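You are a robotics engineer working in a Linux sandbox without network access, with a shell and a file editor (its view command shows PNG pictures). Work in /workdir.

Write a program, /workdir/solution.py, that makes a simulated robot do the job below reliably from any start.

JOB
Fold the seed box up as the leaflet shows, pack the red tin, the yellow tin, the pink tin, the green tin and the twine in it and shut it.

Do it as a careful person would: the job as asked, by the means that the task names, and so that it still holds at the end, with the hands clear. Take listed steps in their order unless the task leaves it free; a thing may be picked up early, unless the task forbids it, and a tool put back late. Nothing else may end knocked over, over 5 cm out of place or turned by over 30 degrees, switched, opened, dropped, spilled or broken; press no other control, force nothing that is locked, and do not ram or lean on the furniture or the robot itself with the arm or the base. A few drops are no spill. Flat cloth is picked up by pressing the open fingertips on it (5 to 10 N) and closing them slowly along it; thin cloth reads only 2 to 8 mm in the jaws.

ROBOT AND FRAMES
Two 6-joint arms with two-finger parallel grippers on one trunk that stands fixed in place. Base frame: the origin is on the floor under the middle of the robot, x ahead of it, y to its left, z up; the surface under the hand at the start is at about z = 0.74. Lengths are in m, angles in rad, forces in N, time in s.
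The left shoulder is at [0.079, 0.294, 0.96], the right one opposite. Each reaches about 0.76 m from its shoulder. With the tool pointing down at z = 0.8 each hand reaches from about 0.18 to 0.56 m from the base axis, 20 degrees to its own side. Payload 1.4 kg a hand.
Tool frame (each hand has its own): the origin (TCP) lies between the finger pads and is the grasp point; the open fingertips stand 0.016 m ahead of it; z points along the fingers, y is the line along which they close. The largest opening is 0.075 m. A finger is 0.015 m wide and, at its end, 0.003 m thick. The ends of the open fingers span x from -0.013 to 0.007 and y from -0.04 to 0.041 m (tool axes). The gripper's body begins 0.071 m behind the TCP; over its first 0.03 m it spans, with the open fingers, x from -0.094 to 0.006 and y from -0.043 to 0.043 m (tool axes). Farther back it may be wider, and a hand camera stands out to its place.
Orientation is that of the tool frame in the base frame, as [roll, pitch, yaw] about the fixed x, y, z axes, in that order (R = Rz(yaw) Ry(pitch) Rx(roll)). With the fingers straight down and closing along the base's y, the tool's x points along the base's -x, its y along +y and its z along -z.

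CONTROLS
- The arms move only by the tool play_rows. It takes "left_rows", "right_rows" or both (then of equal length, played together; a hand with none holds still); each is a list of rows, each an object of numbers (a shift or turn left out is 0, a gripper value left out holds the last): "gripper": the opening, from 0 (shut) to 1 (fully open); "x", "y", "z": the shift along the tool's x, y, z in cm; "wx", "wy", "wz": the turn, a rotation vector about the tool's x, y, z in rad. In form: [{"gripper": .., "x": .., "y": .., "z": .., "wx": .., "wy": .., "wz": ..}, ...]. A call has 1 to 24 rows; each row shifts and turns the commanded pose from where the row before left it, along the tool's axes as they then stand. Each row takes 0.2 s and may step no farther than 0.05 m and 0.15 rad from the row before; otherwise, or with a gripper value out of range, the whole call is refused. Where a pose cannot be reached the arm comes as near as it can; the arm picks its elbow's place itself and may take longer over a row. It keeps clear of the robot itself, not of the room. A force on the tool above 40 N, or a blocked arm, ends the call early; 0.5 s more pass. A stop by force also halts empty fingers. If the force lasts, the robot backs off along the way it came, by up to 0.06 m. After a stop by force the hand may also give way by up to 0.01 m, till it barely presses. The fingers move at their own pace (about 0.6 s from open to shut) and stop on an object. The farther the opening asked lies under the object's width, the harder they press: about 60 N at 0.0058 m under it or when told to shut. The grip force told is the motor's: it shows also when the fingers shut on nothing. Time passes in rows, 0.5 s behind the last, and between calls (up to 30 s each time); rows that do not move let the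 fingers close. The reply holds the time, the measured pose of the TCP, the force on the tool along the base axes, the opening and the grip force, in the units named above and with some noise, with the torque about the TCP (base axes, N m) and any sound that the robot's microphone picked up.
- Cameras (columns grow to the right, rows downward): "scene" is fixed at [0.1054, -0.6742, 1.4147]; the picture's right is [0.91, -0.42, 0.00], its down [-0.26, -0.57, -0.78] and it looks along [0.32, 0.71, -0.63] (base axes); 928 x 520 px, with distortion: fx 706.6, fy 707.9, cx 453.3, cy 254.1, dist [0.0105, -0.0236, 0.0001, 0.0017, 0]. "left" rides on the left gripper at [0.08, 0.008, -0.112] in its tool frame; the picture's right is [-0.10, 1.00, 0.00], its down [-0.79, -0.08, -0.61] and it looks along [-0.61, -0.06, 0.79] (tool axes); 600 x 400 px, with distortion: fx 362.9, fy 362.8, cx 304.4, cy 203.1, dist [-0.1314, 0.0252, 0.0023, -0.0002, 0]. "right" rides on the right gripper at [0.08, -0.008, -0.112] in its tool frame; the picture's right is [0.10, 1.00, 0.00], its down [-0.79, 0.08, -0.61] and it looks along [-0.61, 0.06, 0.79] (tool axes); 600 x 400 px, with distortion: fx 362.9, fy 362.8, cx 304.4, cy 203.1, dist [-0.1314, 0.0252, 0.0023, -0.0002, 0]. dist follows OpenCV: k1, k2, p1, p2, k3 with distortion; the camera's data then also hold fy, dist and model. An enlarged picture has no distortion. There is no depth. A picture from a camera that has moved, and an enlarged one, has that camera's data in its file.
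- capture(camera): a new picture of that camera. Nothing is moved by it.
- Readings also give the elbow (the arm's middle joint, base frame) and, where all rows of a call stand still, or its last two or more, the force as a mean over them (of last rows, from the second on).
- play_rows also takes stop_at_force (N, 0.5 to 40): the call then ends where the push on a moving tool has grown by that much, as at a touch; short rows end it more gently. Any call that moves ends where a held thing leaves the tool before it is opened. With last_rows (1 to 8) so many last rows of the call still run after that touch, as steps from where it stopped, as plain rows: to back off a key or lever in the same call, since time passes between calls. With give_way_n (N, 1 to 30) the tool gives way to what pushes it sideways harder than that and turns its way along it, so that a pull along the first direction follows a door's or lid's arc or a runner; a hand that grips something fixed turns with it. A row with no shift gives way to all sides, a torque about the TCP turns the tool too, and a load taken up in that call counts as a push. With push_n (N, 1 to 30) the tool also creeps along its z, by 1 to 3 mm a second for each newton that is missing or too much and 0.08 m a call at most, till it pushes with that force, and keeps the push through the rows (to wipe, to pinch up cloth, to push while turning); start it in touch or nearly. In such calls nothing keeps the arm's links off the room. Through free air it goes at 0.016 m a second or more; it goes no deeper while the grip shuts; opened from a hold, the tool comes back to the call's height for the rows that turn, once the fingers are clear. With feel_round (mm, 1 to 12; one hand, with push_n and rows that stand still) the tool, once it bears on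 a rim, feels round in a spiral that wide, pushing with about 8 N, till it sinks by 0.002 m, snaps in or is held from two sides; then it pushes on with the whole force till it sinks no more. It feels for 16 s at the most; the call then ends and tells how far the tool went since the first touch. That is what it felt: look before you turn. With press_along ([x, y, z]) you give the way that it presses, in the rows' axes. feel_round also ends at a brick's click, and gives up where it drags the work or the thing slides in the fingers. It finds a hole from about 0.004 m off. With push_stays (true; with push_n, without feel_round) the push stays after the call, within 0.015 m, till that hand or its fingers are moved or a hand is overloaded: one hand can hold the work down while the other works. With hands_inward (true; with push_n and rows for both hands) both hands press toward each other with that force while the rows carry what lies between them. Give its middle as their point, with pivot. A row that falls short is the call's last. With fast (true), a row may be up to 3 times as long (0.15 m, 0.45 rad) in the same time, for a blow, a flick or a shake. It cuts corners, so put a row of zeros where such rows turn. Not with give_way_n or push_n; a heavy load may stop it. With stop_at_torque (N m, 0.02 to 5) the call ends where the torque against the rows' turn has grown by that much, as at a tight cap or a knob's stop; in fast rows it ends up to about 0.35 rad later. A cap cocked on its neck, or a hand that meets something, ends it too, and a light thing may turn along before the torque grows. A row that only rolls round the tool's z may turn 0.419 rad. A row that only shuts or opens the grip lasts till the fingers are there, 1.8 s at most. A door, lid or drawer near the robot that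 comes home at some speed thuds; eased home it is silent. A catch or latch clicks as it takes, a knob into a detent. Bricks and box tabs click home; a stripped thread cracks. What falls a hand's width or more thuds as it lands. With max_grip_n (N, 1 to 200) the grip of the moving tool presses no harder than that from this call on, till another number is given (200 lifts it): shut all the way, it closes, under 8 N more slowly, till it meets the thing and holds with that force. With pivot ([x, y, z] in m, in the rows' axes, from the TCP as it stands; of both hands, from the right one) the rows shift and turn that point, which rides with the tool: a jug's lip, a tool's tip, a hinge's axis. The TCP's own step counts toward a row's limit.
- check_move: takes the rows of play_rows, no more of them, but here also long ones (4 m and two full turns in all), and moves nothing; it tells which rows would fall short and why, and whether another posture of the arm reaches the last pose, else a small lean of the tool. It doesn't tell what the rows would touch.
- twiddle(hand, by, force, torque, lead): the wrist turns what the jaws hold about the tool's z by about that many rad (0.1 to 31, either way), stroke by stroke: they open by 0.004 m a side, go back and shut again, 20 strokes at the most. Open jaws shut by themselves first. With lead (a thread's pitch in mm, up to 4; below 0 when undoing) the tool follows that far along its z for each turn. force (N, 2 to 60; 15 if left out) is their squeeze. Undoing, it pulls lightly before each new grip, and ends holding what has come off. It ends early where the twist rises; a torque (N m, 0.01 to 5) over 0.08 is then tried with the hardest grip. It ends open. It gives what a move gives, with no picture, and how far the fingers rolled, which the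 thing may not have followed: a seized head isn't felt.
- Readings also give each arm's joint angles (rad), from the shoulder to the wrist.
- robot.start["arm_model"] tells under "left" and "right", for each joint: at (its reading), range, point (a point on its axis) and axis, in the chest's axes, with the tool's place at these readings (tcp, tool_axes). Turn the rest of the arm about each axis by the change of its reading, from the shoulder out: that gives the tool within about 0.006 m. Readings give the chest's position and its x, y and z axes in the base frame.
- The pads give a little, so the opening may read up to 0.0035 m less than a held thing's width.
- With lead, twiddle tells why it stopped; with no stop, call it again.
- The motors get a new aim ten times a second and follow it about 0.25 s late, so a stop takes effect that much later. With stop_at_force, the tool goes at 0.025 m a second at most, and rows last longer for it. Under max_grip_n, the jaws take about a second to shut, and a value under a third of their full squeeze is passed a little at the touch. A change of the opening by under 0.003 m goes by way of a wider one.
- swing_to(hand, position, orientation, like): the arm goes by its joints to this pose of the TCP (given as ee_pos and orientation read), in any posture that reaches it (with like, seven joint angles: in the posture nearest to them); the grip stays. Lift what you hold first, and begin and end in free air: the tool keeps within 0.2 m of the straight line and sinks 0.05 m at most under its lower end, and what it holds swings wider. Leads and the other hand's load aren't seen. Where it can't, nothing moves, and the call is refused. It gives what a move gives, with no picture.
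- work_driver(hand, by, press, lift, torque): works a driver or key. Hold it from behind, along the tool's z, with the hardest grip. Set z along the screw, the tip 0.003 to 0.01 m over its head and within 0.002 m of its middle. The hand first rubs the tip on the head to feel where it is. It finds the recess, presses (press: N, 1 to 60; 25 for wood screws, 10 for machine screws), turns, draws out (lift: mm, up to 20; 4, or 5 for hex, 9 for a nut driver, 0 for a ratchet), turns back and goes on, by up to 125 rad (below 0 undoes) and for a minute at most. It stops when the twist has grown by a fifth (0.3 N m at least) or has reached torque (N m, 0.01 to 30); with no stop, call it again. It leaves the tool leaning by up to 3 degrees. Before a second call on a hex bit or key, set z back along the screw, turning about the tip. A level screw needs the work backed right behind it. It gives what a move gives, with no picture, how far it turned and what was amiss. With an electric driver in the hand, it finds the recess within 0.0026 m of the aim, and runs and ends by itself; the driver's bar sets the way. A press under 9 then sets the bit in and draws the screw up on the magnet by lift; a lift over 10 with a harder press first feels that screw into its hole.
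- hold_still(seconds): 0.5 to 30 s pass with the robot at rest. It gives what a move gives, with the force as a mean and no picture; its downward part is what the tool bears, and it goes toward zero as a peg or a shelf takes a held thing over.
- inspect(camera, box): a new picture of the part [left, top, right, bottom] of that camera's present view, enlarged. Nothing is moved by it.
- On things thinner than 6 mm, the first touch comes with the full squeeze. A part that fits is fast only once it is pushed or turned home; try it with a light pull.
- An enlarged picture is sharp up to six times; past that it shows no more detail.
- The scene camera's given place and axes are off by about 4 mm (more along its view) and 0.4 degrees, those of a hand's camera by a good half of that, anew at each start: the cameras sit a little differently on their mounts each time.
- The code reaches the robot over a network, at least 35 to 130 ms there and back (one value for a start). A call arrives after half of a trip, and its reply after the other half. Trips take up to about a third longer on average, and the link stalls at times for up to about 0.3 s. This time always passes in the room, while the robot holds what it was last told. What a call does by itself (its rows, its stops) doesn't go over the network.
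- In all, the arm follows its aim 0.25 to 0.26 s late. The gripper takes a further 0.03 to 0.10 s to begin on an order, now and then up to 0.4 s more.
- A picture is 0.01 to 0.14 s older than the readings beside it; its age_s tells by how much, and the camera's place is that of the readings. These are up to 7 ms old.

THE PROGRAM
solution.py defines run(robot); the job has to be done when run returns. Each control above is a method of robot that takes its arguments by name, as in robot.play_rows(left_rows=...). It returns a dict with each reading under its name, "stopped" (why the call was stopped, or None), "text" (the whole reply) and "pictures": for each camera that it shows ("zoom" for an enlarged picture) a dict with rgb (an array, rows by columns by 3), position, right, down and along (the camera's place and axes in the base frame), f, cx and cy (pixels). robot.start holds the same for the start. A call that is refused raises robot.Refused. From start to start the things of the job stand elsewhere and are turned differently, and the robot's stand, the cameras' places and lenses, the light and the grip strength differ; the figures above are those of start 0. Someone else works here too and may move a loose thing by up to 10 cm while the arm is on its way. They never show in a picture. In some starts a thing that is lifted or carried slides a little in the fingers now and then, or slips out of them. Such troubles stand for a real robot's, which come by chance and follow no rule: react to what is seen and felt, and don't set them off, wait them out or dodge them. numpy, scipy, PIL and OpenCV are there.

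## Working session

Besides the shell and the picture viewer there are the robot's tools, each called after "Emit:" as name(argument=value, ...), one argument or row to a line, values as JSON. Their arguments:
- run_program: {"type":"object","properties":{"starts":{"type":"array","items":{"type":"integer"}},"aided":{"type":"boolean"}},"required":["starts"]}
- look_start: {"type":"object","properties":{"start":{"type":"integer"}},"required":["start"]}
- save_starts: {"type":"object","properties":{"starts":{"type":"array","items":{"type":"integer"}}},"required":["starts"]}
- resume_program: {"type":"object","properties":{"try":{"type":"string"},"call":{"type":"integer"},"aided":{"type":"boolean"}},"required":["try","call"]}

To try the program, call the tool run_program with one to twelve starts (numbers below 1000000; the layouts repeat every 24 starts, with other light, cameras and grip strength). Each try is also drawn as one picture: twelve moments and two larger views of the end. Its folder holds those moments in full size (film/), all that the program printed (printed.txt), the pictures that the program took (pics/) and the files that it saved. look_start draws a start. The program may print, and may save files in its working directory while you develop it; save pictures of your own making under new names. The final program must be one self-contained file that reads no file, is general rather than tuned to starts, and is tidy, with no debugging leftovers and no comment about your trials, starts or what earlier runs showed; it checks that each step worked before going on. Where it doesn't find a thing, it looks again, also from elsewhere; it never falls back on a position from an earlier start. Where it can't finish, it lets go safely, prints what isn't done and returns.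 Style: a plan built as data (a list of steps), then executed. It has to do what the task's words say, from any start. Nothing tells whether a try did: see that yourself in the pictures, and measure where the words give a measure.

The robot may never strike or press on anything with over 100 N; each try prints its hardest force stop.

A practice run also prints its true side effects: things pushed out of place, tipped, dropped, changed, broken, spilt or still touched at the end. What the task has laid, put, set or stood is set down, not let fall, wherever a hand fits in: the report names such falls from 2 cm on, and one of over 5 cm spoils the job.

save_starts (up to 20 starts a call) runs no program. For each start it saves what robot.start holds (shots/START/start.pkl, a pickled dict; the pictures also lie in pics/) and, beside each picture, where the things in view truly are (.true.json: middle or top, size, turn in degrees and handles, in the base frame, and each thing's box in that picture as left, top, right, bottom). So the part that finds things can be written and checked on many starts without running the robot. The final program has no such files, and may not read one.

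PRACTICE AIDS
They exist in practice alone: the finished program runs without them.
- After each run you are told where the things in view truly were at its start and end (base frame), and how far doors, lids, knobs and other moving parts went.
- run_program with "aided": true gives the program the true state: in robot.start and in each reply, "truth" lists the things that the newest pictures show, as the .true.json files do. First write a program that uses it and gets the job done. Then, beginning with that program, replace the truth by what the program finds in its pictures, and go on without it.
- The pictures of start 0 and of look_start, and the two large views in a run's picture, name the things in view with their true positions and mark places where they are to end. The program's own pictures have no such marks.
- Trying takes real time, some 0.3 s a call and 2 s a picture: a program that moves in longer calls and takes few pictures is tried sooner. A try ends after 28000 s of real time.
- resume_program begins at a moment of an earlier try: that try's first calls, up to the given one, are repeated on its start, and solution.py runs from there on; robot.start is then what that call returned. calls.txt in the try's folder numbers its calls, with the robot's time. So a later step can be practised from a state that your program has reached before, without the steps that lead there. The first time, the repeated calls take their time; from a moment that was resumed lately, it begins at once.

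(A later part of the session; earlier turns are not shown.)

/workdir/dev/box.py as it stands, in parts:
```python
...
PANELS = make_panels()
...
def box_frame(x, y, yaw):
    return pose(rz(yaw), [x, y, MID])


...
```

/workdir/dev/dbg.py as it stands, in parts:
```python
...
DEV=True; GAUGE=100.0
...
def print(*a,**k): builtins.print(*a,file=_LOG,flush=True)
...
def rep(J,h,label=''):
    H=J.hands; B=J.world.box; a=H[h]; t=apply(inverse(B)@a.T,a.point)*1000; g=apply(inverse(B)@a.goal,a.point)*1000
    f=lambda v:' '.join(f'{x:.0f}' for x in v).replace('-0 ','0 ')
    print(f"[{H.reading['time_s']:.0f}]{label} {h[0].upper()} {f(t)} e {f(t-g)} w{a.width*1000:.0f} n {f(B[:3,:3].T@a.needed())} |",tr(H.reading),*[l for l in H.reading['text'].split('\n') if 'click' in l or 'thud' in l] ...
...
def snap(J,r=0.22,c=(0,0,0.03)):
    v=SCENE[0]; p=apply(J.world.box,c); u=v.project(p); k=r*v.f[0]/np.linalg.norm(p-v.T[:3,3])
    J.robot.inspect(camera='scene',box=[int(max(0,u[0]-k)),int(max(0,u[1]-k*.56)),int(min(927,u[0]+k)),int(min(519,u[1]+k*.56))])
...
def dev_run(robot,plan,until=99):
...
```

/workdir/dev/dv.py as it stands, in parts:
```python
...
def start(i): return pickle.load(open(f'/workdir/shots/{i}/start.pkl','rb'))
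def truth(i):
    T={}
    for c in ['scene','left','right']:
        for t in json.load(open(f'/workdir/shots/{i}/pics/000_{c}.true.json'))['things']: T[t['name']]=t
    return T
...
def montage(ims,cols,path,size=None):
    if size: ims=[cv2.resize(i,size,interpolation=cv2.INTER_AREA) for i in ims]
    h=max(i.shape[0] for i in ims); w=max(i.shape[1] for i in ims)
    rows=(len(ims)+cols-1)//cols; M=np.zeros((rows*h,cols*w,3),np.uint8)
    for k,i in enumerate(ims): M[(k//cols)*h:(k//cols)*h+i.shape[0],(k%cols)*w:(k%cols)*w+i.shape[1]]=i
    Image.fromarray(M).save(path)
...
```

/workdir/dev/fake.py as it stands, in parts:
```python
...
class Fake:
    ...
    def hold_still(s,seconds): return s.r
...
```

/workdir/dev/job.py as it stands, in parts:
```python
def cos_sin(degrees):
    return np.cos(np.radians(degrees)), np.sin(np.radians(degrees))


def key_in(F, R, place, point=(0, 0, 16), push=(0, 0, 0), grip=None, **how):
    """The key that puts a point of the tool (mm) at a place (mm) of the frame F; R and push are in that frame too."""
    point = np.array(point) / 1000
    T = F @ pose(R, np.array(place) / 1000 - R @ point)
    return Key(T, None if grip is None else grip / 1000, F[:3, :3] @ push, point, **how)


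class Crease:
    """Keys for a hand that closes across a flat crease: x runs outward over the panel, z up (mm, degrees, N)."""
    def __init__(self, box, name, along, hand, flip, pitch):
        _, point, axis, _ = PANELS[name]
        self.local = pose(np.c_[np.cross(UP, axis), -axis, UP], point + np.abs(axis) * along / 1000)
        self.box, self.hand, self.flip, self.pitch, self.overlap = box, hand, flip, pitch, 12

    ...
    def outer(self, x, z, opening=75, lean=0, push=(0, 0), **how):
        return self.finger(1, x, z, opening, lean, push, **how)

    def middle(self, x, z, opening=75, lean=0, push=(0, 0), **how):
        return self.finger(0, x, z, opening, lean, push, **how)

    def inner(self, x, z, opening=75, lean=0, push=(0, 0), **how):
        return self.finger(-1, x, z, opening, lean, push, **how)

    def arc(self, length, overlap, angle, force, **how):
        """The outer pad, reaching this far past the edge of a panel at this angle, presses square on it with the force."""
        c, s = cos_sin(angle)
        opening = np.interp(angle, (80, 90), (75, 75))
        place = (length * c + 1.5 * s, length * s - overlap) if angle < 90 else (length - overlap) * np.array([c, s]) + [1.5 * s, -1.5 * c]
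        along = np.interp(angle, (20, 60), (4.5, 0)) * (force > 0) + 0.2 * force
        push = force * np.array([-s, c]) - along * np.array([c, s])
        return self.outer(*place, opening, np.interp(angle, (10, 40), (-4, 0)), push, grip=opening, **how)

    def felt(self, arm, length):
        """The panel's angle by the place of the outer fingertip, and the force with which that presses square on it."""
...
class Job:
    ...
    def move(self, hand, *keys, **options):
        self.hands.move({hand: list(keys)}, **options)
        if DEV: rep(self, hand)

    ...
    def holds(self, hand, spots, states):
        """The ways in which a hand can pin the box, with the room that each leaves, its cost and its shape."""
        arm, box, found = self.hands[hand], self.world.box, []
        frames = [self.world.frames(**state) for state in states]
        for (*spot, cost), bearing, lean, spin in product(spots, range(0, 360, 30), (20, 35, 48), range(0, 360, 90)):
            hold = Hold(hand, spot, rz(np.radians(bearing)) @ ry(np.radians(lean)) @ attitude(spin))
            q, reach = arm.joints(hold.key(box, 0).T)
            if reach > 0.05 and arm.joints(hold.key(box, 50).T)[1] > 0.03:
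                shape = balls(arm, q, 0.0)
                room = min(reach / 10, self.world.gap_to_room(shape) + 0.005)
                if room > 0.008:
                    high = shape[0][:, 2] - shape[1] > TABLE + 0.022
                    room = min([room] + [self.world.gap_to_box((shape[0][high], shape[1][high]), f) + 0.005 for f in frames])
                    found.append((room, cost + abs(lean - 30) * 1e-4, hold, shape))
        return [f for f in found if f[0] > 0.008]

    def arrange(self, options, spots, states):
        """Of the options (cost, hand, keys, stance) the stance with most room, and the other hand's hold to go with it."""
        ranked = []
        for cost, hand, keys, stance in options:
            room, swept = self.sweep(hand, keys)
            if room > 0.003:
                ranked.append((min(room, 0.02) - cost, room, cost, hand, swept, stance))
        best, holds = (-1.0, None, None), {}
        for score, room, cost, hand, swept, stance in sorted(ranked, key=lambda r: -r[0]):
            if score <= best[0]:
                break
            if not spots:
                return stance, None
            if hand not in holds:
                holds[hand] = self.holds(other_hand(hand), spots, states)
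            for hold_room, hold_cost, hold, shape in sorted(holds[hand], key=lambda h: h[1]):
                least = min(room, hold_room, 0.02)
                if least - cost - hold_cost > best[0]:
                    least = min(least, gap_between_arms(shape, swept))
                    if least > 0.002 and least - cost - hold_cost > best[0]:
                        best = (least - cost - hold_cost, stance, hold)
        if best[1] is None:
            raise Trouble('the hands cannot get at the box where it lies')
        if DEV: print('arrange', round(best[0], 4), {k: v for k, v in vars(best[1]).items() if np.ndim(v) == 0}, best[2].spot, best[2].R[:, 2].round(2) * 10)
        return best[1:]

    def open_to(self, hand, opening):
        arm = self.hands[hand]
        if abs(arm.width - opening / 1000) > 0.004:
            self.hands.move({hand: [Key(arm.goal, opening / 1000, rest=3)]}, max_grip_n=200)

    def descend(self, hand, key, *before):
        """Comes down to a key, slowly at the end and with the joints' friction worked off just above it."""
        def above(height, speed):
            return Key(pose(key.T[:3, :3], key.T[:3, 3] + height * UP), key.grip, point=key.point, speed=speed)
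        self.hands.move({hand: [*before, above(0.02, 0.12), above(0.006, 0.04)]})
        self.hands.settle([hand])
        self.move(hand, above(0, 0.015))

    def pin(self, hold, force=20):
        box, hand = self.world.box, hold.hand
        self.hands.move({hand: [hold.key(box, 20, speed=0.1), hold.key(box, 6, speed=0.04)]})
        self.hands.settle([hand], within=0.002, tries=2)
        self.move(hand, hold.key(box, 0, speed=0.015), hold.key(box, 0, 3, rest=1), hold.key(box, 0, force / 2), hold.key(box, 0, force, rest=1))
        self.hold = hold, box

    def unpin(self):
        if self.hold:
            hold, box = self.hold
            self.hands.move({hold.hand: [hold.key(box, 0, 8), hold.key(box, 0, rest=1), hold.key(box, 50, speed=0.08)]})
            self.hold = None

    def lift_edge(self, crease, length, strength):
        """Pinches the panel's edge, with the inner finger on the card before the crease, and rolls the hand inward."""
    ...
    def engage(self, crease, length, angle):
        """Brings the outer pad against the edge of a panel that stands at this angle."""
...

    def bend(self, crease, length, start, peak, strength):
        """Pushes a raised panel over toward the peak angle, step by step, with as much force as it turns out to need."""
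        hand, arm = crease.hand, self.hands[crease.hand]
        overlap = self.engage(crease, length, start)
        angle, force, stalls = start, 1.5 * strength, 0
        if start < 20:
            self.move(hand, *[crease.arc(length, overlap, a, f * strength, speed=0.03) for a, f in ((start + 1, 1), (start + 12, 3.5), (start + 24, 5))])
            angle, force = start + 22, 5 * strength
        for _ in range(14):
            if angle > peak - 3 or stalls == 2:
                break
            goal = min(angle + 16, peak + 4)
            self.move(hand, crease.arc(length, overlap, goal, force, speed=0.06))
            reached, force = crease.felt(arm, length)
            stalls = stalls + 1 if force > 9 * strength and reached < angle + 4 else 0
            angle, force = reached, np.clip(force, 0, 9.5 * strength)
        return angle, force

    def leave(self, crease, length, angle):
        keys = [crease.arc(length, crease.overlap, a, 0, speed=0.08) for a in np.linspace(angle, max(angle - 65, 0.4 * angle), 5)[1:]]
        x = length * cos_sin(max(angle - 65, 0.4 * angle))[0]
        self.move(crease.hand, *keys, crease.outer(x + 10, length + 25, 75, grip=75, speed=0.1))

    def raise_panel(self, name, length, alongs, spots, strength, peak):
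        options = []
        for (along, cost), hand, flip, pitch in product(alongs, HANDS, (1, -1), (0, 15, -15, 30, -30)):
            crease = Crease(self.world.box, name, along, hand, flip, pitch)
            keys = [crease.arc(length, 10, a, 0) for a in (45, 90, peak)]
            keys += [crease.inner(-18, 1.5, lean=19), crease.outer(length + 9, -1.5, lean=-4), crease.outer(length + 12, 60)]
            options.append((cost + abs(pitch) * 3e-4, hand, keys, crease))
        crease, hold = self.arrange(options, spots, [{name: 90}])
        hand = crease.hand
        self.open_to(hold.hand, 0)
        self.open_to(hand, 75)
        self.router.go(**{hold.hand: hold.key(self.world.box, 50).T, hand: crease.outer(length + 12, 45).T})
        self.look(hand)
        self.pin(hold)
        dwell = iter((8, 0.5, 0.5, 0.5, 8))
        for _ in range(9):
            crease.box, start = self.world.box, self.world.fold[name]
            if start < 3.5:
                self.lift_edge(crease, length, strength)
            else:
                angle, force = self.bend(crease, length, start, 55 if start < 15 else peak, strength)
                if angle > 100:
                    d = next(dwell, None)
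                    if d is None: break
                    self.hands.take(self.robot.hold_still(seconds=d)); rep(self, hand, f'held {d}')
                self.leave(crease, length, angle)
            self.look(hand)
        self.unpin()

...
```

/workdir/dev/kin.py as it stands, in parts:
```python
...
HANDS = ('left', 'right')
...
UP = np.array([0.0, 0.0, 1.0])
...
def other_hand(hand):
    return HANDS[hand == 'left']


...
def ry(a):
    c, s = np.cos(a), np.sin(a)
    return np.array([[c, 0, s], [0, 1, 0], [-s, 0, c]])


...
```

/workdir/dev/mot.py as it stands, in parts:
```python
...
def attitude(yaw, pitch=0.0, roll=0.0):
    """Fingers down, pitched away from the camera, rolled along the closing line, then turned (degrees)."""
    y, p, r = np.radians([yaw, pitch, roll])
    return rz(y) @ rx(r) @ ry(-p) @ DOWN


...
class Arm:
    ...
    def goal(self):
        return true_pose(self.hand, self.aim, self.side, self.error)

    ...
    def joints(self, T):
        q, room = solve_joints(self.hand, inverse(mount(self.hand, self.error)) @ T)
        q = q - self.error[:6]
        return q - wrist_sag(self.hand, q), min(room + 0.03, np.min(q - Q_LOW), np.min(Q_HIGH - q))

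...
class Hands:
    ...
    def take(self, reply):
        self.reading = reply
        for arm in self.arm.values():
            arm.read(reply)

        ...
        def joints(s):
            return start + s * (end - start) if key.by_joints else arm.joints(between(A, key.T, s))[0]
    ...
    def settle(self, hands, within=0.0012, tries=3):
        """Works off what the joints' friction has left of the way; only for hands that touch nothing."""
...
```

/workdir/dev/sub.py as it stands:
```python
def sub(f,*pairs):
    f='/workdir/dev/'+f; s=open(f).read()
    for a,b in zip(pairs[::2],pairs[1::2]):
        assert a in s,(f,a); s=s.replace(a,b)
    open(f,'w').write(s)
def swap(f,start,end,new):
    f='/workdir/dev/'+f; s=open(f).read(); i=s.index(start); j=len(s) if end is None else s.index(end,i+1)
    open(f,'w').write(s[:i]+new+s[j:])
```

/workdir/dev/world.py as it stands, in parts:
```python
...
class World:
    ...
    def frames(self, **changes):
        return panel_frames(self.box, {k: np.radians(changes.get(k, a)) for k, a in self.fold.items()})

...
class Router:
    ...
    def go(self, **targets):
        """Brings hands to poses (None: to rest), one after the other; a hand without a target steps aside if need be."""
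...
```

View /workdir/start0/pics/000_scene.png

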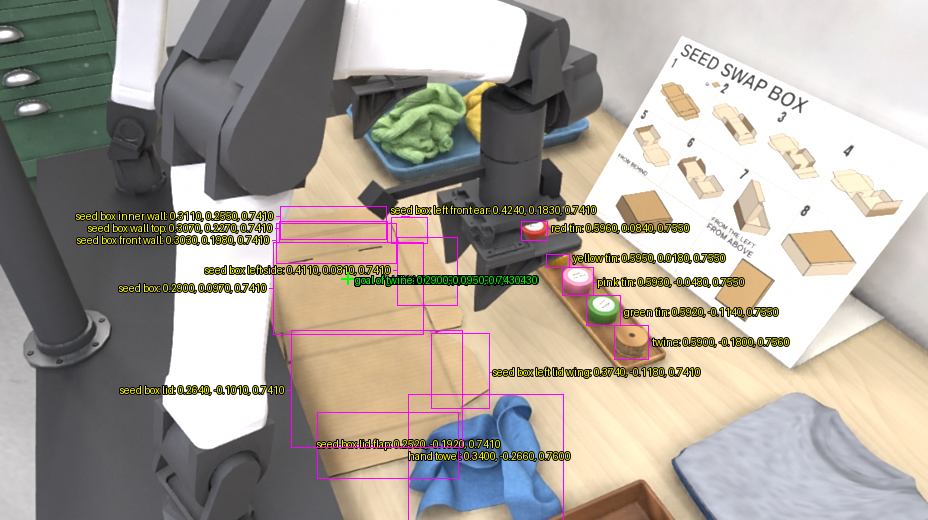

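```bash
cd /workdir; ls runs | tail -8; for d in runs/019*; do echo $d; wc -l $d/log.txt; tail -25 $d/log.txt | cut -c1-200; done; cat dev/d2.py
```

```text
013_start4
013_start5
014_start3
015_start5
016_start5
017_start5
018_start5
019_start5
runs/019_start5
129 runs/019_start5/log.txt
[224] L 74 33 23 e 8 3 -2 w75 n -3 -1 1 | 
[225] L 74 33 22 e 8 3 -2 w75 n -3 -1 1 | 
[226] L 75 33 23 e 9 3 -1 w75 n -3 -1 1 | 
[226] L 74 33 23 e 9 3 -1 w75 n -3 -1 1 | FS=132
[227] L 74 33 23 e 9 3 -1 w75 n -2 -1 1 | 
[228] L 74 33 23 e 9 3 -1 w75 n -2 -1 1 | 
[229] L 74 33 23 e 9 3 -1 w75 n -2 -1 1 | 
[230] L 74 33 23 e 9 3 -1 w75 n -2 -1 1 | 
[230] L 75 33 23 e 9 3 -1 w75 n -2 -1 1 | 
[239]held 8 L 75 33 24 e 10 3 -1 w75 n -2 -1 1 | box 346 70 -4 FS=130
[241] L 127 32 71 e 2 2 -5 w75 n -1 0 2 | FS=80
look 
[246] L 116 29 40 e 1 -1 1 w75 n 0 0 -0 | 
[247] L 100 32 37 e -7 2 -1 w75 n -1 0 -0 | FS=86
[248] L 92 32 38 e -2 2 -2 w75 n -1 0 -0 | box 346 70 -4 tilt 1 FS=98
[249] L 85 32 37 e 2 2 -0 w75 n -2 0 -0 | FS=109
[250] L 79 32 33 e 3 2 -0 w75 n -2 0 -1 | box 346 70 -4 FS=118
[250] L 75 32 31 e 5 2 1 w75 n -2 0 -1 | FS=124
[251] L 70 30 26 e 3 0 0 w75 n -2 0 -2 | FS=134
[252] L 70 30 26 e 4 0 2 w75 n -2 0 -3 | 
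[253] L 69 30 26 e 4 0 1 w75 n -2 0 -3 | 
[254] L 69 30 26 e 4 0 2 w75 n -2 0 -3 | 
[254] L 69 30 26 e 4 0 1 w75 n -2 0 -3 | 
[255] L 69 30 26 e 4 0 1 w75 n -2 0 -3 | 
-- call 208 t 258 cpu 3
Job.look=true_look
def test(J):
    name,L='far side',51.5; options=[]
    for flip in (1,):
        crease=Crease(J.world.box,name,0,'left',flip,0); options.append((0,'left',J.fold_keys(crease,L,10,60,1)[::2]+[crease.outer(L+12,45)],crease))
    crease,hold=J.arrange(options,[(10,-60,0),(-30,-60,0)],[{}]); hand='left'
    J.open_to(hold.hand,0); J.router.go(**{hold.hand:hold.key(J.world.box,50).T,hand:crease.outer(L+12,45).T}); J.pin(hold)
    H=J.hands; A=H[hand]; M=lambda *k,**o:H.move({hand:list(k)},**o)
    def st():
        a=true_folds(H.reading).get(name,-1); F=inverse(crease.box@crease.local)@A.T; t=apply(F,[0,A.width/2,.016])*1000
        return f"a{a:.1f} x{t[0]:.1f} s{t[2]+1.5-L*np.sin(np.radians(a)):.1f} w{A.width*1000:.0f} l{np.degrees(np.arcsin(F[0,2])):.0f} |",a
    for F,N,Fa,op in [(8,10,3,70),(12,12,5,70),(15,14,6,70),(5,8,3,70),(12,12,5,60),(8,16,0,70),(15,20,0,70)]:
        crease.box=true_box(H.reading) if true_box(H.reading) is not None else crease.box
        try:
            x=L+5-op-5
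            M(crease.middle(x+op/2+2.5,20,op+5,-3,grip=op+5),crease.middle(x+op/2+2.5,5,op+5,-3,speed=.04),max_grip_n=200); H.settle([hand])
            M(*[crease.middle(x+op/2+2.5,0,op+5,-2.5,(0,-f),speed=.015,rest=r) for f,r in ((0,0),(3,1),(7,0))])
            M(crease.middle(x+op/2,0,op,-2.5,(-1,-7),grip=0,rest=4),max_grip_n=4); o=A.width*1000; x=L-o; out=[st()[0]]
            M(crease.middle(x+o/2,0,o,-2.5,(-Fa,-N),rest=1)); M(crease.middle(x+o/2,0,o,-2.5,(-Fa,-N),rest=2),max_grip_n=F); out.append(st()[0])
            for b in (2,6,10,14):
                M(crease.inner(x,1.5,o,b,(-Fa,-N),speed=.05)); s,a=st(); out.append(s)
                if A.width*1000<o-12 or a>15: break
            print('H',F,N,Fa,op,*out)
            M(crease.inner(x,1.5,o,0,(0,-4),speed=.1)); M(crease.inner(x,3,75,0,grip=75,rest=2),max_grip_n=200)
        except Trouble as e: print('T',e); return
    for lean,pitch,fh in [(-5,0,6.5),(-5,0,10),(-5,25,6.5),(-12,0,6.5)]:
        crease.pitch=pitch; crease.box=true_box(H.reading) if true_box(H.reading) is not None else crease.box
        O=lambda x,z,f=(0,0),**k:crease.outer(x,z,75,lean,f,**k)
        M(O(L+6,20,grip=75),O(L+6,5,speed=.04)); H.settle([hand])
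        M(O(L+6,-1.5,speed=.015),O(L+6,-1.5,(0,-3),rest=1),O(L,-1.5,(-2,-4),speed=.02),O(L,-1.5,(-fh,-4),rest=1)); out=[st()[0]]
        for a in (1,4,8,12,16):
            M(O(L*cos_sin(a)[0],L*cos_sin(a)[1]-1.5,(-fh,min(4,a/3)),speed=.02)); s,b=st(); out.append(s)
            if (a>4 and b<1) or b>15: break
        print('D',lean,pitch,fh,*out)
        M(O(L,8,speed=.05),O(L+10,10,speed=.05))
    J.unpin()
Job.test=test
PLAN=[('survey','survey'),('test','test')]
def run(robot): dev_run(robot,PLAN)
```

```bash
cd /workdir; ls dev/old; grep -l -i "drag\|slide" dev/old/* | head; grep -n -i "drag" -A12 dev/old/*.py | head -60; sed -n 1,45p runs/019_start5/log.txt | cut -c1-160
```

```text
cal.py
e1.py
e2.py
e3.py
e4.py
e5.py
e6.py
e7.py
e8.py
log.pkl
mot0.py
old_cal2.py
old_flat.py
resume /workdir/runs/013_start5/ck_1_80.9.pkl 80.9
== 1 far side
arrange 0.0159 {'hand': 'left', 'flip': 1, 'pitch': 0, 'overlap': 12} [10, -100] [ 2.9  5.  -8.2]
look box 358 67 -8
[93] R 6 -107 -4 e -4 -7 -5 w0 n 0 2 -21 | 
[97] L 117 30 1 e 1 0 1 w75 n 0 0 -0 | 
[100] L 113 29 -1 e 0 -1 -1 w64 n -1 0 -7 | 
[102] L 114 28 -2 e -2 -2 -2 w56 n -5 0 -12 | box 357 67 -7
[103] L 114 28 -2 e -2 -2 -2 w56 n -5 0 -12 | 
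[105] L 83 30 -3 e -1 0 -4 w46 n -6 0 -11 | box 356 68 -7 FS=23
[108] L 160 28 50 e 0 -2 5 w75 n 1 0 -1 | FS=4
look 
[111] L 161 26 5 e 4 -4 6 w75 n 0 0 -2 | 
[112] L 151 27 -2 e 3 -3 -0 w75 n -2 0 -3 | 
[114] L 136 32 18 e -6 2 -1 w75 n -6 0 2 | box 351 69 -5 tilt 4 back=4 FS=18 FBE=3 NBE=4
[115] L 135 30 28 e 0 0 -1 w75 n -6 0 2 | box 351 68 -5 tilt 8 back=8 FS=22 FBE=6 NBE=7
[116] L 128 32 35 e 2 2 -2 w75 n -6 0 3 | box 349 69 -5 tilt 6 back=6 FS=35 FBE=4 NBE=6
[118] L 155 27 76 e 0 -3 -1 w75 n 0 0 0 | box 349 70 -5 back=0 FS=12 FBE=1 NBE=1
look 
[122] L 155 29 -1 e -1 -1 1 w75 n 0 0 -0 | 
[123] L 150 29 -3 e 3 -1 -1 w75 n -3 0 -2 | 
[125] L 137 29 14 e -2 -1 -4 w75 n -6 0 3 | box 349 70 -4 FS=31
[126] L 131 31 22 e 1 1 -5 w75 n -6 0 4 | box 347 70 -4 tilt 1 back=1 FS=39
[126] L 119 31 31 e -5 1 -1 w75 n -6 0 2 | box 347 70 -4 back=0 FS=57
[129] L 151 28 71 e -2 -2 -6 w75 n 0 0 2 | FS=26
look 
[133] L 151 29 8 e -1 -1 -2 w75 n 0 0 1 | 
[134] L 138 32 6 e -5 2 -4 w75 n -2 0 1 | FS=29
[135] L 132 31 17 e -4 1 -6 w75 n -3 0 1 | FS=43
[136] L 122 30 30 e 0 0 -3 w75 n -3 0 2 | box 347 70 -4 tilt 2 back=2 FS=59 NBE=2
[137] L 104 31 34 e -5 1 -4 w75 n -4 0 1 | box 347 70 -4 tilt 1 back=1 FS=79
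[138] L 94 32 34 e 0 2 -6 w75 n -4 0 1 | box 347 70 -4 FS=92
[138] L 82 32 31 e -2 2 -6 w75 n -4 0 0 | FS=112
[140] L 75 32 28 e 3 2 -3 w75 n -4 0 -1 | FS=125
[140] L 72 31 24 e 6 1 -1 w75 n -3 0 -2 | FS=134
[141] L 71 30 24 e 6 0 -0 w75 n -3 0 -2 | 
[142] L 71 30 24 e 6 0 -1 w75 n -3 0 -2 | 
[143] L 71 30 24 e 6 0 -0 w75 n -3 0 -2 | 
[144] L 71 30 24 e 6 0 -1 w75 n -2 0 -1 | 
[144] L 71 30 24 e 6 0 -1 w75 n -2 0 -1 | 
[145] L 71 30 24 e 6 0 -0 w75 n -2 0 -1 | 
[146] L 72 30 24 e 6 0 -0 w75 n -2 0 -1 | 
[154]held 8 L 71 30 24 e 6 0 -0 w75 n -2 0 -1 | 
[156] L 124 31 73 e 1 1 -4 w75 n -1 0 1 | FS=79
look 
```

```bash
cd /workdir; python3 - <<'E'
import sys; sys.path.insert(0,'dev')
from dv import *
for i in range(12):
    T=truth(i); b=T['seed box']
    o={k:v for k,v in T.items() if not k.startswith('seed box')}
    print(i,np.round(b['centre'][:2],2),round(b['yaw']%360-180),'|',' '.join(f"{k[:9]}({v['centre'][0]:.2f},{v['centre'][1]:.2f})" for k,v in o.items() if 'centre' in v and k not in('yellow tin','pink tin','green tin')))
print(truth(0)['seed box']); print(truth(0)['seed box inner wall']); print(truth(0)['twine'])
E
```

```text
0 [0.29 0.1 ] -7 | red tin(0.60,0.08) twine(0.59,-0.18) hand towe(0.34,-0.27)
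1 [0.33 0.24] -26 | red tin(0.62,0.26) twine(0.61,-0.00) red sock(0.40,-0.36) dark wood(0.33,-0.36)
2 [0.31 0.  ] -29 | red tin(0.56,-0.18) twine(0.66,0.07)
3 [ 0.3  -0.01] 0 | red tin(0.55,-0.13) twine(0.58,0.14)
4 [0.36 0.26] 1 | red tin(0.57,0.27) twine(0.59,0.00) red sock(0.40,-0.36) dark wood(0.33,-0.36) hand towe(0.34,-0.17)
5 [0.36 0.07] -8 | red tin(0.57,-0.14) twine(0.61,0.12) red sock(0.31,-0.52) dark wood(0.38,-0.52)
6 [0.34 0.14] -23 | red tin(0.55,-0.12) twine(0.57,0.15) hand towe(0.34,-0.27)
7 [0.3  0.02] -24 | red tin(0.60,-0.14) twine(0.59,0.12)
8 [0.34 0.12] 18 | red tin(0.65,0.10) twine(0.64,-0.17) red sock(0.31,-0.52)
9 [0.3  0.26] -3 | red tin(0.62,0.01) twine(0.64,0.27) red sock(0.40,-0.36) dark wood(0.33,-0.36)
10 [0.39 0.13] -19 | red tin(0.64,0.10) twine(0.63,-0.17) hand towe(0.39,-0.27)
11 [0.33 0.06] -30 | red tin(0.64,0.04) twine(0.56,-0.21) hand towe(0.34,-0.37)
{'name': 'seed box', 'centre': [0.29, 0.097, 0.741], 'size': [0.193, 0.153, 0.003], 'yaw': 173.0, 'tilt': 0, 'foot_top_z': [0.74, 0.743], 'box': [486, -13, 623, 116]}
{'name': 'seed box inner wall', 'centre': [0.311, 0.255, 0.741], 'handles': [[0.313, 0.272, 0.741]], 'moves': 'turns', 'axis': [0.99, -0.13, 0.0], 'pivot': [0.307, 0.23, 0.741], 'now': 0.0, 'shut_open': [90.0, 0.0]}
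{'name': 'twine', 'centre': [0.59, -0.18, 0.756], 'size': [0.04, 0.04, 0.022], 'yaw': -91.0, 'tilt': 0, 'foot_top_z': [0.745, 0.767], 'box': [274, 232, 306, 268]}
```

```bash
cd /workdir; python3 - <<'E'
import sys; sys.path.insert(0,'dev')
from dv import *
seen={}
for i in range(12):
    for k,v in truth(i).items():
        if k not in seen: seen[k]=(i,v)
for k,(i,v) in seen.items():
    print(i,k,{a:b for a,b in v.items() if a in('shut_open','size','foot_top_z','handles') and not (a=='handles')})
E
sed -n 1,40p dev/old/e3.py | cut -c1-170
```

```text
0 seed box {'size': [0.193, 0.153, 0.003], 'foot_top_z': [0.74, 0.743]}
0 red tin {'size': [0.043, 0.043, 0.02], 'foot_top_z': [0.745, 0.765]}
0 seed box inside {'size': [0.166, 0.116]}
0 yellow tin {'size': [0.043, 0.043, 0.02], 'foot_top_z': [0.745, 0.765]}
0 pink tin {'size': [0.043, 0.043, 0.02], 'foot_top_z': [0.745, 0.765]}
0 green tin {'size': [0.043, 0.043, 0.02], 'foot_top_z': [0.745, 0.765]}
0 twine {'size': [0.04, 0.04, 0.022], 'foot_top_z': [0.745, 0.767]}
0 hand towel {}
0 seed box front wall {'shut_open': [90.0, 0.0]}
0 seed box wall top {'shut_open': [90.0, 0.0]}
0 seed box left lid wing {'shut_open': [90.0, 0.0]}
0 seed box inner wall {'shut_open': [90.0, 0.0]}
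0 seed box left front ear {'shut_open': [90.0, 0.0]}
0 seed box lid flap {'shut_open': [90.0, 0.0]}
0 seed box lid {'shut_open': [90.0, 0.0]}
0 seed box left side {'shut_open': [90.0, 0.0]}
1 red sock {}
1 dark wooden tray {'size': [0.2, 0.28, 0.04], 'foot_top_z': [0.74, 0.78]}
1 seed box back wall {'shut_open': [90.0, 0.0]}
1 seed box right side {'shut_open': [90.0, 0.0]}
1 seed box right front ear {'shut_open': [90.0, 0.0]}
2 seed box left back ear {'shut_open': [90.0, 0.0]}
3 seed box right back ear {'shut_open': [90.0, 0.0]}
6 seed box right lid wing {'shut_open': [90.0, 0.0]}
def run(robot):
    H=Hands(robot); n=10 if robot.start['left_ee_pos'][1]>0.18 else 5
    for h in HANDS: H[h].error=np.array(CAL[n,h])
    B=box_frame(.392,.126,np.radians(-19.3)) if n==10 else box_frame(.3577,.0668,np.radians(-7.6))
    def K(u,v,w,yaw,pitch=0,roll=0,f=(0,0,0),pt=(0,0,16),**k):
        R=attitude(yaw,pitch,roll); return Key(B@pose(R,(np.array([u,v,w])-R@np.array(pt))/1000),push=B[:3,:3]@np.array(f,float),**k)
    L=['left']; lean=-25 if n==10 else -4; pt=(0,30,16)
    if n==5:
        def P(d,w,lean=lean,f=(0,0),**k): return K(96.5+d,55,w,-90,0,lean,pt=pt,f=(f[0],0,f[1]),**k)
        hold=(20,-62); r0=51.5
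    else:
        def P(d,w,lean=lean,f=(0,0),**k): return K(0,134.2+d,w,0,0,lean,pt=pt,f=(0,f[0],f[1]),**k)
        hold=(0,40); r0=50
    H.move({'right':[K(*hold,60,0,0,35,grip=0,by_joints=True),K(*hold,8,0,0,35),K(*hold,1.5,0,0,35,speed=0.03),K(*hold,1.5,0,0,35,f=(0,0,-10),rest=1)],'left':[P(r0+8,100,
    H.move({'left':[P(r0+8,-1.5,speed=0.02,f=(0,-1.5),rest=1)]}); rep(H,B,'table',L)
    H.move({'left':[P(r0,-1.5,speed=0.02,f=(-1,-1)),P(r0,-1.5,f=(-4,0),rest=1)]}); rep(H,B,'edge',L); snap(H,B,'left')
    for a,f in [(4,4),(8,4),(13,3),(20,2),(30,1),(45,0)]:
        c,s=np.cos(np.radians(a)),np.sin(np.radians(a)); r=r0
        H.move({'left':[P(r*c+1.5*s,r*s-1.5*c-a/5,speed=0.03,f=(-f,0))]}); rep(H,B,f'a{a}',L)
        if a in(20,): snap(H,B,'left')
    def arc(a,r=40):
        c,s=np.cos(np.radians(a)),np.sin(np.radians(a)); return P(r*c+1.5*s,r*s-1.5*c,lean=-3 if n==5 else -15,speed=.05)
    H.move({'left':[arc(60),arc(75),arc(90)]}); rep(H,B,'90',L); snap(H,B,'left')
    for top in (120,150,None):
        H.move({'left':[P(55,35,speed=.05)]}); rep(H,B,'released',L); 
        H.take(robot.hold_still(seconds=4)); rep(H,B,'4s',L); snap(H,B)
        if top:
            H.move({'left':[P(55,15,speed=.05)]+[arc(a) for a in range(45,top+1,15)]}); rep(H,B,f'to {top}',L); snap(H,B)
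            if top==150: H.take(robot.hold_still(seconds=6)); rep(H,B,'held',L)
            H.move({'left':[arc(a) for a in range(top,89,-15)]}); rep(H,B,'back to 90',L)
```

```bash
cd /workdir; python3 - <<'E'
import sys; sys.path.insert(0,'dev')
from dv import *
ims=[start(i)['pictures']['scene']['rgb'] for i in (1,2,3,5,8,10)]
montage(ims,3,'/tmp/a.png',(520,291))
for i in range(12): print(i,np.round(start(i)['pictures']['scene']['position'],2),end=' ')
E
```

```text
0 [ 0.11 -0.67  1.41] 1 [-0.2  -0.58  1.86] 2 [ 0.29 -0.64  1.54] 3 [-0.01 -0.68  1.36] 4 [0.28 0.82 1.38] 5 [ 0.17 -0.11  1.75] 6 [0.07 0.75 1.39] 7 [-0.01 -1.21  1.96] 8 [ 0.05 -0.48  1.67] 9 [0.1  0.67 1.54] 10 [0.39 0.76 1.38] 11 [0.12 0.66 1.46] 
```

View /tmp/a.png

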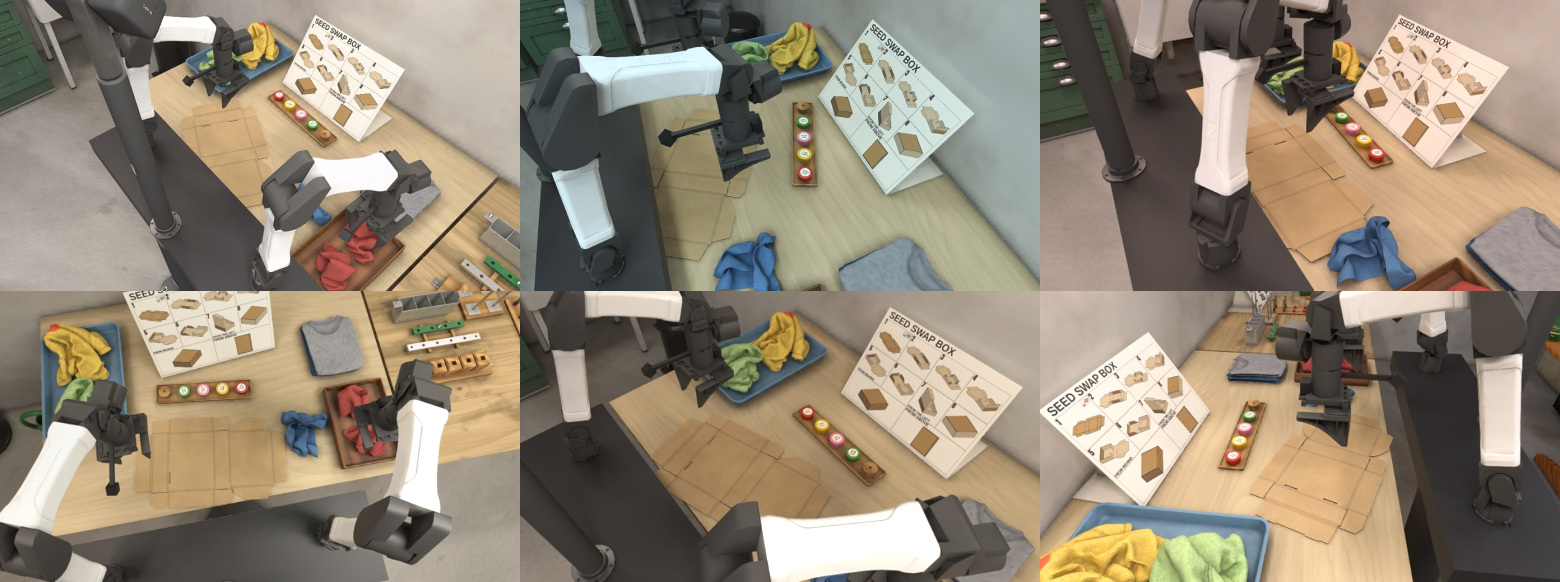

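```bash
cd /workdir/dev; python3 - <<'E'
from sub import *
swap('job.py',"    def bend(self","    def leave(self",'''    def bend(self, crease, length, start, peak, strength):
        """Pushes a raised panel over toward the peak angle, step by step, with as much force as it turns out to need."""
        hand, arm = crease.hand, self.hands[crease.hand]
        overlap = self.engage(crease, length, start)
        angle, force = start, 1.5 * strength
        if start < 20:
            self.move(hand, *[crease.arc(length, overlap, a, f * strength, speed=0.03) for a, f in ((start + 1, 1), (start + 12, 3.5), (start + 24, 5))])
            angle, force = start + 22, 5 * strength
        for _ in range(12):
            if angle > peak - 3:
                break
            self.move(hand, crease.arc(length, overlap, min(angle + 17, peak + 6), force, speed=0.06))
            before, (angle, force) = angle, crease.felt(arm, length)
            force = np.clip(force, 0, 9.5 * strength)
            if angle < before + 2 and (angle > 120 or force > 9 * strength):
                break
        return angle

''')
swap('job.py',"        dwell = iter(",None,'''        for _ in range(8):
            crease.box, start = self.world.box, self.world.fold[name]
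            if start > 70:
                break
            if start < 3.5:
                self.lift_edge(crease, length, strength)
            else:
                angle = self.bend(crease, length, start, 45 if start < 9 else peak, strength)
                if angle > 100:
                    self.wait(8)
                self.leave(crease, length, angle)
            self.look(hand)
        self.unpin()

    def wait(self, seconds):
        self.hands.take(self.robot.hold_still(seconds=seconds))

    def survey(self):
        self.eyes.survey()

    def drag(self, goal):
        """Slides the box to another place under the open fingertips."""
        start, options = self.world.box, []

        def key(box, R, v, height=0, push=(0, 0, 0), **how):
            corner = (6 if R[2, 0] < 0 else -5, 0, 16)
            return key_in(box, R, (0, v, 1.5 + height), corner, push, grip=75, **how)
        for hand, v, yaw, pitch in product(HANDS, (0, -35, 35), range(-120, 121, 30), (0, 15, -15, 30, -30)):
            R = attitude(yaw, pitch)
            keys = [key(box, R, v, height) for box in (start, goal) for height in (0, 70)]
            options.append((abs(pitch) * 2e-4 + abs(v) * 2e-5 + abs(yaw) * 1e-5, hand, keys, (hand, R, v)))
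        (hand, R, v), _ = self.arrange(options, [], [])
        self.open_to(hand, 75)
        self.router.go(**{hand: key(start, R, v, 70).T, other_hand(hand): None})
        self.descend(hand, key(start, R, v))
        way = (key(goal, R, v).T - key(start, R, v).T)[:3, 3]
        push = goal[:3, :3].T @ way / max(np.linalg.norm(way), 0.01) * 2.5 - 6 * UP
        self.move(hand, key(start, R, v, 0, -3 * UP, rest=1), key(start, R, v, 0, -6 * UP), key(start, R, v, 0, push), key(goal, R, v, 0, push, speed=0.06, rest=1))
        self.move(hand, key(goal, R, v, 0, -3 * UP), key(goal, R, v, 70, speed=0.1))
        self.world.box = goal
        self.look(hand)

    def side(self, name):
        sign = 1 if name == 'far side' else -1
        spots = [(sign * u, v, abs(u - 40) * 2e-5 + abs(v) * 2e-5) for u in (0, 25, 50) for v in (-62, -35, 35, 60)]
        self.raise_panel(name, 51.5, [(0, 0), (30, 0.001), (-30, 0.001), (55, 0.002), (-55, 0.002)], spots, 1.0, 135)

    def ear(self, name):
        """Grips an ear from above and twists it in, well past square."""
        side = PANELS[name][0]
        s, t = (1 if 'far' in name else -1), (1 if 'front' in name else -1)

        def key(stance, angle, height=0, **how):
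            _, flip, pitch, lean = stance
            F = self.world.frames(**{name: angle, side: lean})[name]
            R = np.c_[[0, -s * flip, 0], [0, 0, flip], [-s, 0, 0]] @ ry(np.radians(pitch))
            return key_in(F, R, (s * (128 + height), t * 114, 0), **how)
        options = []
        for stance in product(HANDS, (1, -1), (0, 15, -15, 30, -30), (82, 90)):
            keys = [key(stance, a, grip=10) for a in (60, 100, 138)] + [key(stance, a, h, grip=60) for a in (20, 80) for h in (0, 50)]
            options.append((abs(stance[2]) * 2e-4 + (stance[3] - 82) * 2e-4, stance[0], keys, stance))
        spots = [(u, -t * v, abs(v - 160) * 2e-5) for u in (-50, 0, 50) for v in ((50, 100, 160, 220) if t > 0 else (50, 100, 160))]
        stance, hold = self.arrange(options, spots, [{}])
        hand, start = stance[0], max(self.world.fold[name], 20)
        self.open_to(hold.hand, 0)
        self.open_to(hand, 60)
        self.router.go(**{hold.hand: hold.key(self.world.box, 50).T, hand: key(stance, start, 50).T})
        self.look(hand)
        self.pin(hold, 12)
        self.move(hand, key(stance, start, 30, speed=0.1), key(stance, start, speed=0.06))
        self.hands.settle([hand], within=0.003, tries=1)
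        self.move(hand, key(stance, start, grip=0, rest=5), max_grip_n=15)
        self.move(hand, *[key(stance, a, speed=0.3) for a in np.linspace(start, 138, 9)[1:]])
        self.wait(3)
        if DEV: rep(self, hand)
        self.move(hand, *[key(stance, a, speed=0.3) for a in np.linspace(138, 80, 5)[1:]])
        self.move(hand, key(stance, 80, grip=30, rest=2), key(stance, 80, 50, speed=0.1), max_grip_n=200)
        self.look(hand)
        self.unpin()

    def front(self):
        """Raises the front wall and rolls the inner wall over the ears till its tabs click."""
        def curl(front):
            return front, 0.4 * front, 0.34 * front + 3

        def on_strip(angles, r):
            directions = np.array([cos_sin(a) for a in np.cumsum(angles)])
            c, s = directions[2]
            return [51.2, 6.4, r] @ directions + [1.5 * s, -1.5 * c], np.array([c, s]), np.array([-s, c])

        def by_pad(crease, angles, overlap, force, **how):
            edge, along, normal = on_strip(angles, 49.8)
            place = edge - overlap * (along if along[0] < 0 else np.array([0, 1]))
            push = force * normal - along * np.interp(sum(angles), (20, 60), (3.5, 0)) * (force > 0)
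            return crease.outer(*place, 75, np.interp(sum(angles), (10, 40), (-4, 0)), push, grip=75, **how)

        def by_back(crease, angles, opening, lean, push=(0, 0), **how):
            place, along, normal = on_strip(angles, 31)
            return crease.inner(*(place + [3 * (sum(angles) < 170), 0]), opening, lean, push, grip=opening, **how)
        roll = [((70, 20, 18), 65, -20, (-3.5, -1)), ((85, 30, 26), 65, -20, (-3.5, -3.5)), ((91, 40, 35), 65, -20, (-3, -6)),
                ((91, 52, 46), 60, -20, (-3, -7)), ((91, 60, 54), 38, -20, (-4, -8)), ((91, 70, 65), 33, -15, (-6, -8)),
                ((91, 80, 75), 23, -8, (-8, -5)), ((91, 86, 83), 15, -3, (-9, -3)), ((90, 90, 90), 6, 0, (-9, -2))]
        options = []
        for along, hand, flip, pitch in product((0, 15, -15), HANDS, (1, -1), (0, 15, -15, 30, -30)):
            crease = Crease(self.world.box, 'front', along, hand, flip, pitch)
            keys = [by_back(crease, *r) for r in roll[::2]] + [by_pad(crease, curl(a), 12, 0) for a in (20, 60, 90)]
            keys += [crease.inner(50, 1.5, lean=19), crease.outer(118, -1.5, lean=-4), crease.inner(75, 120, 65, -20)]
            options.append((abs(along) * 5e-5 + abs(pitch) * 3e-4, hand, keys, crease))
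        spots = [(u, v, abs(u) * 2e-5 + abs(v + 20) * 4e-5) for u in (-40, 0, 40) for v in (-45, -30, -15)]
        crease, hold = self.arrange(options, spots, [{}])
        hand = crease.hand
        self.open_to(hold.hand, 0)
        self.open_to(hand, 75)
        self.router.go(**{hold.hand: hold.key(self.world.box, 80).T, hand: crease.outer(120, 45).T})
        self.look(hand)
        self.pin(hold)
        for _ in range(6):
            crease.box, angles = self.world.box, np.array([self.world.fold[n] for n in ('front', 'top', 'inner')])
            (x, z), _, _ = on_strip(angles, 49.8)
            if angles[0] > 35:
                break
            if z < 1.5:
                self.lift_edge(Crease(crease.box, 'inner', crease.along, hand, crease.flip, crease.pitch), 49.8, 1.2)
            else:
                height, press = (-1.5, -3) if z < 16 else (z - 12, 0)
                self.descend(hand, crease.outer(x + 9, height, lean=-4, grip=75), crease.outer(x + 12, z + 30))
                self.move(hand, crease.outer(x + 9, height, lean=-4, push=(0, press)), crease.outer(x, height, lean=-4, push=(-2, press), speed=0.03))
                peak = 35 if z < 8 else 92
                stages = [np.maximum(curl(a), angles) for a in np.arange(angles[0] + 3, peak + 4, 8)]
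                for k in range(0, len(stages), 3):
                    self.move(hand, *[by_pad(crease, a, z - height, np.interp(a[0], (0, 20, 90), (1, 2, 3.5)), speed=0.05) for a in stages[k:k + 3]])
                rest = np.array(curl(0.3 * peak))
                self.move(hand, *[by_pad(crease, stages[-1] + s * (rest - stages[-1]), z - height, 0, speed=0.08) for s in (0.25, 0.5, 0.75, 1)])
                x = on_strip(rest, 49.8)[0][0]
                self.move(hand, crease.outer(x + 15, 125 if peak > 50 else 70, speed=0.1))
            self.look(hand)
        self.move(hand, crease.inner(x + 20, 125, 65, -20, grip=65), crease.inner(x + 15, z - 15, 65, -20, speed=0.1))
        self.hands.settle([hand], within=0.003, tries=1)
        self.move(hand, crease.inner(x + 3, z - 15, 65, -20, speed=0.06))
        for r in roll:
            self.move(hand, by_back(crease, *r, speed=0.05, rest=2 * (sum(r[0]) > 200)), max_grip_n=30)
            if DEV and r[1] in (60, 33): snap(self, 0.15)
        self.wait(1)
        if DEV: rep(self, hand); snap(self, 0.15)
        self.move(hand, crease.middle(-3.2, 20, 30, grip=30, rest=2), crease.middle(-3.2, 100, 30, speed=0.1), max_grip_n=200)
        self.look(hand)
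        self.unpin()
''')
sub('job.py',"self.box, self.hand, self.flip, self.pitch, self.overlap = box, hand, flip, pitch, 12","self.box, self.along, self.hand, self.flip, self.pitch, self.overlap = box, along, hand, flip, pitch, 12",
"        opening = np.interp(angle, (80, 90), (75, 75))\n","","self.outer(*place, opening, np.interp(angle, (10, 40), (-4, 0)), push, grip=opening, **how)","self.outer(*place, 75, np.interp(angle, (10, 40), (-4, 0)), push, grip=75, **how)",
"{k: v for k, v in vars(best[1]).items() if np.ndim(v) == 0}","best[1] if isinstance(best[1], tuple) else {k: v for k, v in vars(best[1]).items() if np.ndim(v) == 0}",
"        self.hands.move({hand: [hold.key(box, 20, speed=0.1), hold.key(box, 6, speed=0.04)]})","        self.hands.move({hand: [hold.key(box, 20, speed=0.1), hold.key(box, 6, speed=0.04)]}, max_grip_n=200)",
"hold.key(box, 50, speed=0.08)]})","hold.key(box, 70, speed=0.08)]})",
"hold.key(self.world.box, 50).T","hold.key(self.world.box, 70).T","hold.key(self.world.box, 80).T","hold.key(self.world.box, 70).T","arm.joints(hold.key(box, 50).T)","arm.joints(hold.key(box, 70).T)")
E
cat > d1.py <<'E'
Job.look=true_look
def _place(J):
    y=J.world.box[1,3]; J.drag(box_frame(.345,.085 if y<.1 else .26 if y>.2 else .17,0))
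Job.place=_place
PLAN=[('survey','survey'),('place','place'),('far side','side','far side'),('near side','side','near side')]+[(n,'ear',n) for n in('far front ear','near front ear','far back ear','near back ear')]+[('front','front')]
def run(robot): dev_run(robot,PLAN)
E
cat > fakehook.py <<'E'
def _look(J,hand,*a,**k): pass
Job.look=_look
def _wrap(step,after):
    f=getattr(Job,step)
    def g(J,*a): r=f(J,*a); after(J,*a); return r
    setattr(Job,step,g)
def _name(c): return [k for k,p in PANELS.items() if np.allclose(np.cross(UP,p[2]),c.local[:3,0]) and abs((p[1]-c.local[:3,3])@c.local[:3,0])<1e-6 and 'ear' not in k][0]
def _set(J,**k): J.world.fold.update(k)
_wrap('lift_edge',lambda J,c,*a:_set(J,**{_name(c):10}) if _name(c)!='inner' else _set(J,front=45,top=12,inner=12))
_wrap('leave',lambda J,c,*a:_set(J,**{_name(c):79}))
_wrap('ear',lambda J,n:_set(J,**{n:77}))
_wrap('front',lambda J:_set(J,front=90,top=90,inner=90,**{k:90 for k in('far side','near side','far front ear','near front ear')}))
E
./mk d1 && time python3 fake.py 5 4 0 2>&1 | cut -c1-200
```

```text
#### start 5
== 0 survey
-- call 1 t 0 cpu 0
== 1 place
-- call 10 t 11 cpu 0
== 2 far side
arrange 0.016 {'along': 55, 'hand': 'left', 'flip': 1, 'pitch': 0, 'overlap': 12} [25, -62] [ 5.   2.9 -8.2]
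-- call 41 t 52 cpu 2
== 3 near side
arrange 0.0012 {'along': 30, 'hand': 'left', 'flip': -1, 'pitch': 0, 'overlap': 12} [-25, -62] [ 0.   5.7 -8.2]
Traceback (most recent call last):
  File "solution.py", line 1226, in dev_run
    try: getattr(J,step)(*args)
         ~~~~~~~~~~~~~~~^^^^^^^
  File "solution.py", line 1068, in side
    self.raise_panel(name, 51.5, [(0, 0), (30, 0.001), (-30, 0.001), (55, 0.002), (-55, 0.002)], spots, 1.0, 135)
    ~~~~~~~~~~~~~~~~^^^^^^^^^^^^^^^^^^^^^^^^^^^^^^^^^^^^^^^^^^^^^^^^^^^^^^^^^^^^^^^^^^^^^^^^^^^^^^^^^^^^^^^^^^^^^
  File "solution.py", line 1028, in raise_panel
    self.lift_edge(crease, length, strength)
    ~~~~~~~~~~~~~~^^^^^^^^^^^^^^^^^^^^^^^^^^
  File "<string>", line 5, in g
  File "<string>", line 9, in <lambda>
  File "<string>", line 7, in _name
IndexError: list index out of range

#### start 4
== 0 survey
-- call 1 t 0 cpu 0
== 1 place
-- call 10 t 11 cpu 0
== 2 far side
arrange 0.0167 {'along': 0, 'hand': 'left', 'flip': -1, 'pitch': 0, 'overlap': 12} [0, -35] [ 3.7  6.4 -6.7]
-- call 42 t 56 cpu 1
== 3 near side
arrange 0.0019 {'along': 30, 'hand': 'left', 'flip': 1, 'pitch': 0, 'overlap': 12} [-25, -62] [ 0.   5.7 -8.2]
Traceback (most recent call last):
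  File "solution.py", line 1226, in dev_run
    try: getattr(J,step)(*args)
         ~~~~~~~~~~~~~~~^^^^^^^
  File "solution.py", line 1068, in side
    self.raise_panel(name, 51.5, [(0, 0), (30, 0.001), (-30, 0.001), (55, 0.002), (-55, 0.002)], spots, 1.0, 135)
    ~~~~~~~~~~~~~~~~^^^^^^^^^^^^^^^^^^^^^^^^^^^^^^^^^^^^^^^^^^^^^^^^^^^^^^^^^^^^^^^^^^^^^^^^^^^^^^^^^^^^^^^^^^^^^
  File "solution.py", line 1028, in raise_panel
    self.lift_edge(crease, length, strength)
    ~~~~~~~~~~~~~~^^^^^^^^^^^^^^^^^^^^^^^^^^
  File "<string>", line 5, in g
  File "<string>", line 9, in <lambda>
  File "<string>", line 7, in _name
IndexError: list index out of range

#### start 0
== 0 survey
-- call 1 t 0 cpu 0
== 1 place
-- call 10 t 12 cpu 0
== 2 far side
arrange 0.016 {'along': 55, 'hand': 'left', 'flip': 1, 'pitch': 0, 'overlap': 12} [25, -62] [ 5.   2.9 -8.2]
-- call 41 t 54 cpu 2
== 3 near side
arrange 0.0012 {'along': 30, 'hand': 'left', 'flip': -1, 'pitch': 0, 'overlap': 12} [-25, -62] [ 0.   5.7 -8.2]
Traceback (most recent call last):
  File "solution.py", line 1226, in dev_run
    try: getattr(J,step)(*args)
         ~~~~~~~~~~~~~~~^^^^^^^
  File "solution.py", line 1068, in side
    self.raise_panel(name, 51.5, [(0, 0), (30, 0.001), (-30, 0.001), (55, 0.002), (-55, 0.002)], spots, 1.0, 135)
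    ~~~~~~~~~~~~~~~~^^^^^^^^^^^^^^^^^^^^^^^^^^^^^^^^^^^^^^^^^^^^^^^^^^^^^^^^^^^^^^^^^^^^^^^^^^^^^^^^^^^^^^^^^^^^^
  File "solution.py", line 1028, in raise_panel
    self.lift_edge(crease, length, strength)
    ~~~~~~~~~~~~~~^^^^^^^^^^^^^^^^^^^^^^^^^^
  File "<string>", line 5, in g
  File "<string>", line 9, in <lambda>
  File "<string>", line 7, in _name
IndexError: list index out of range

real	0m15.578s
user	0m15.016s
sys	0m0.640s
```

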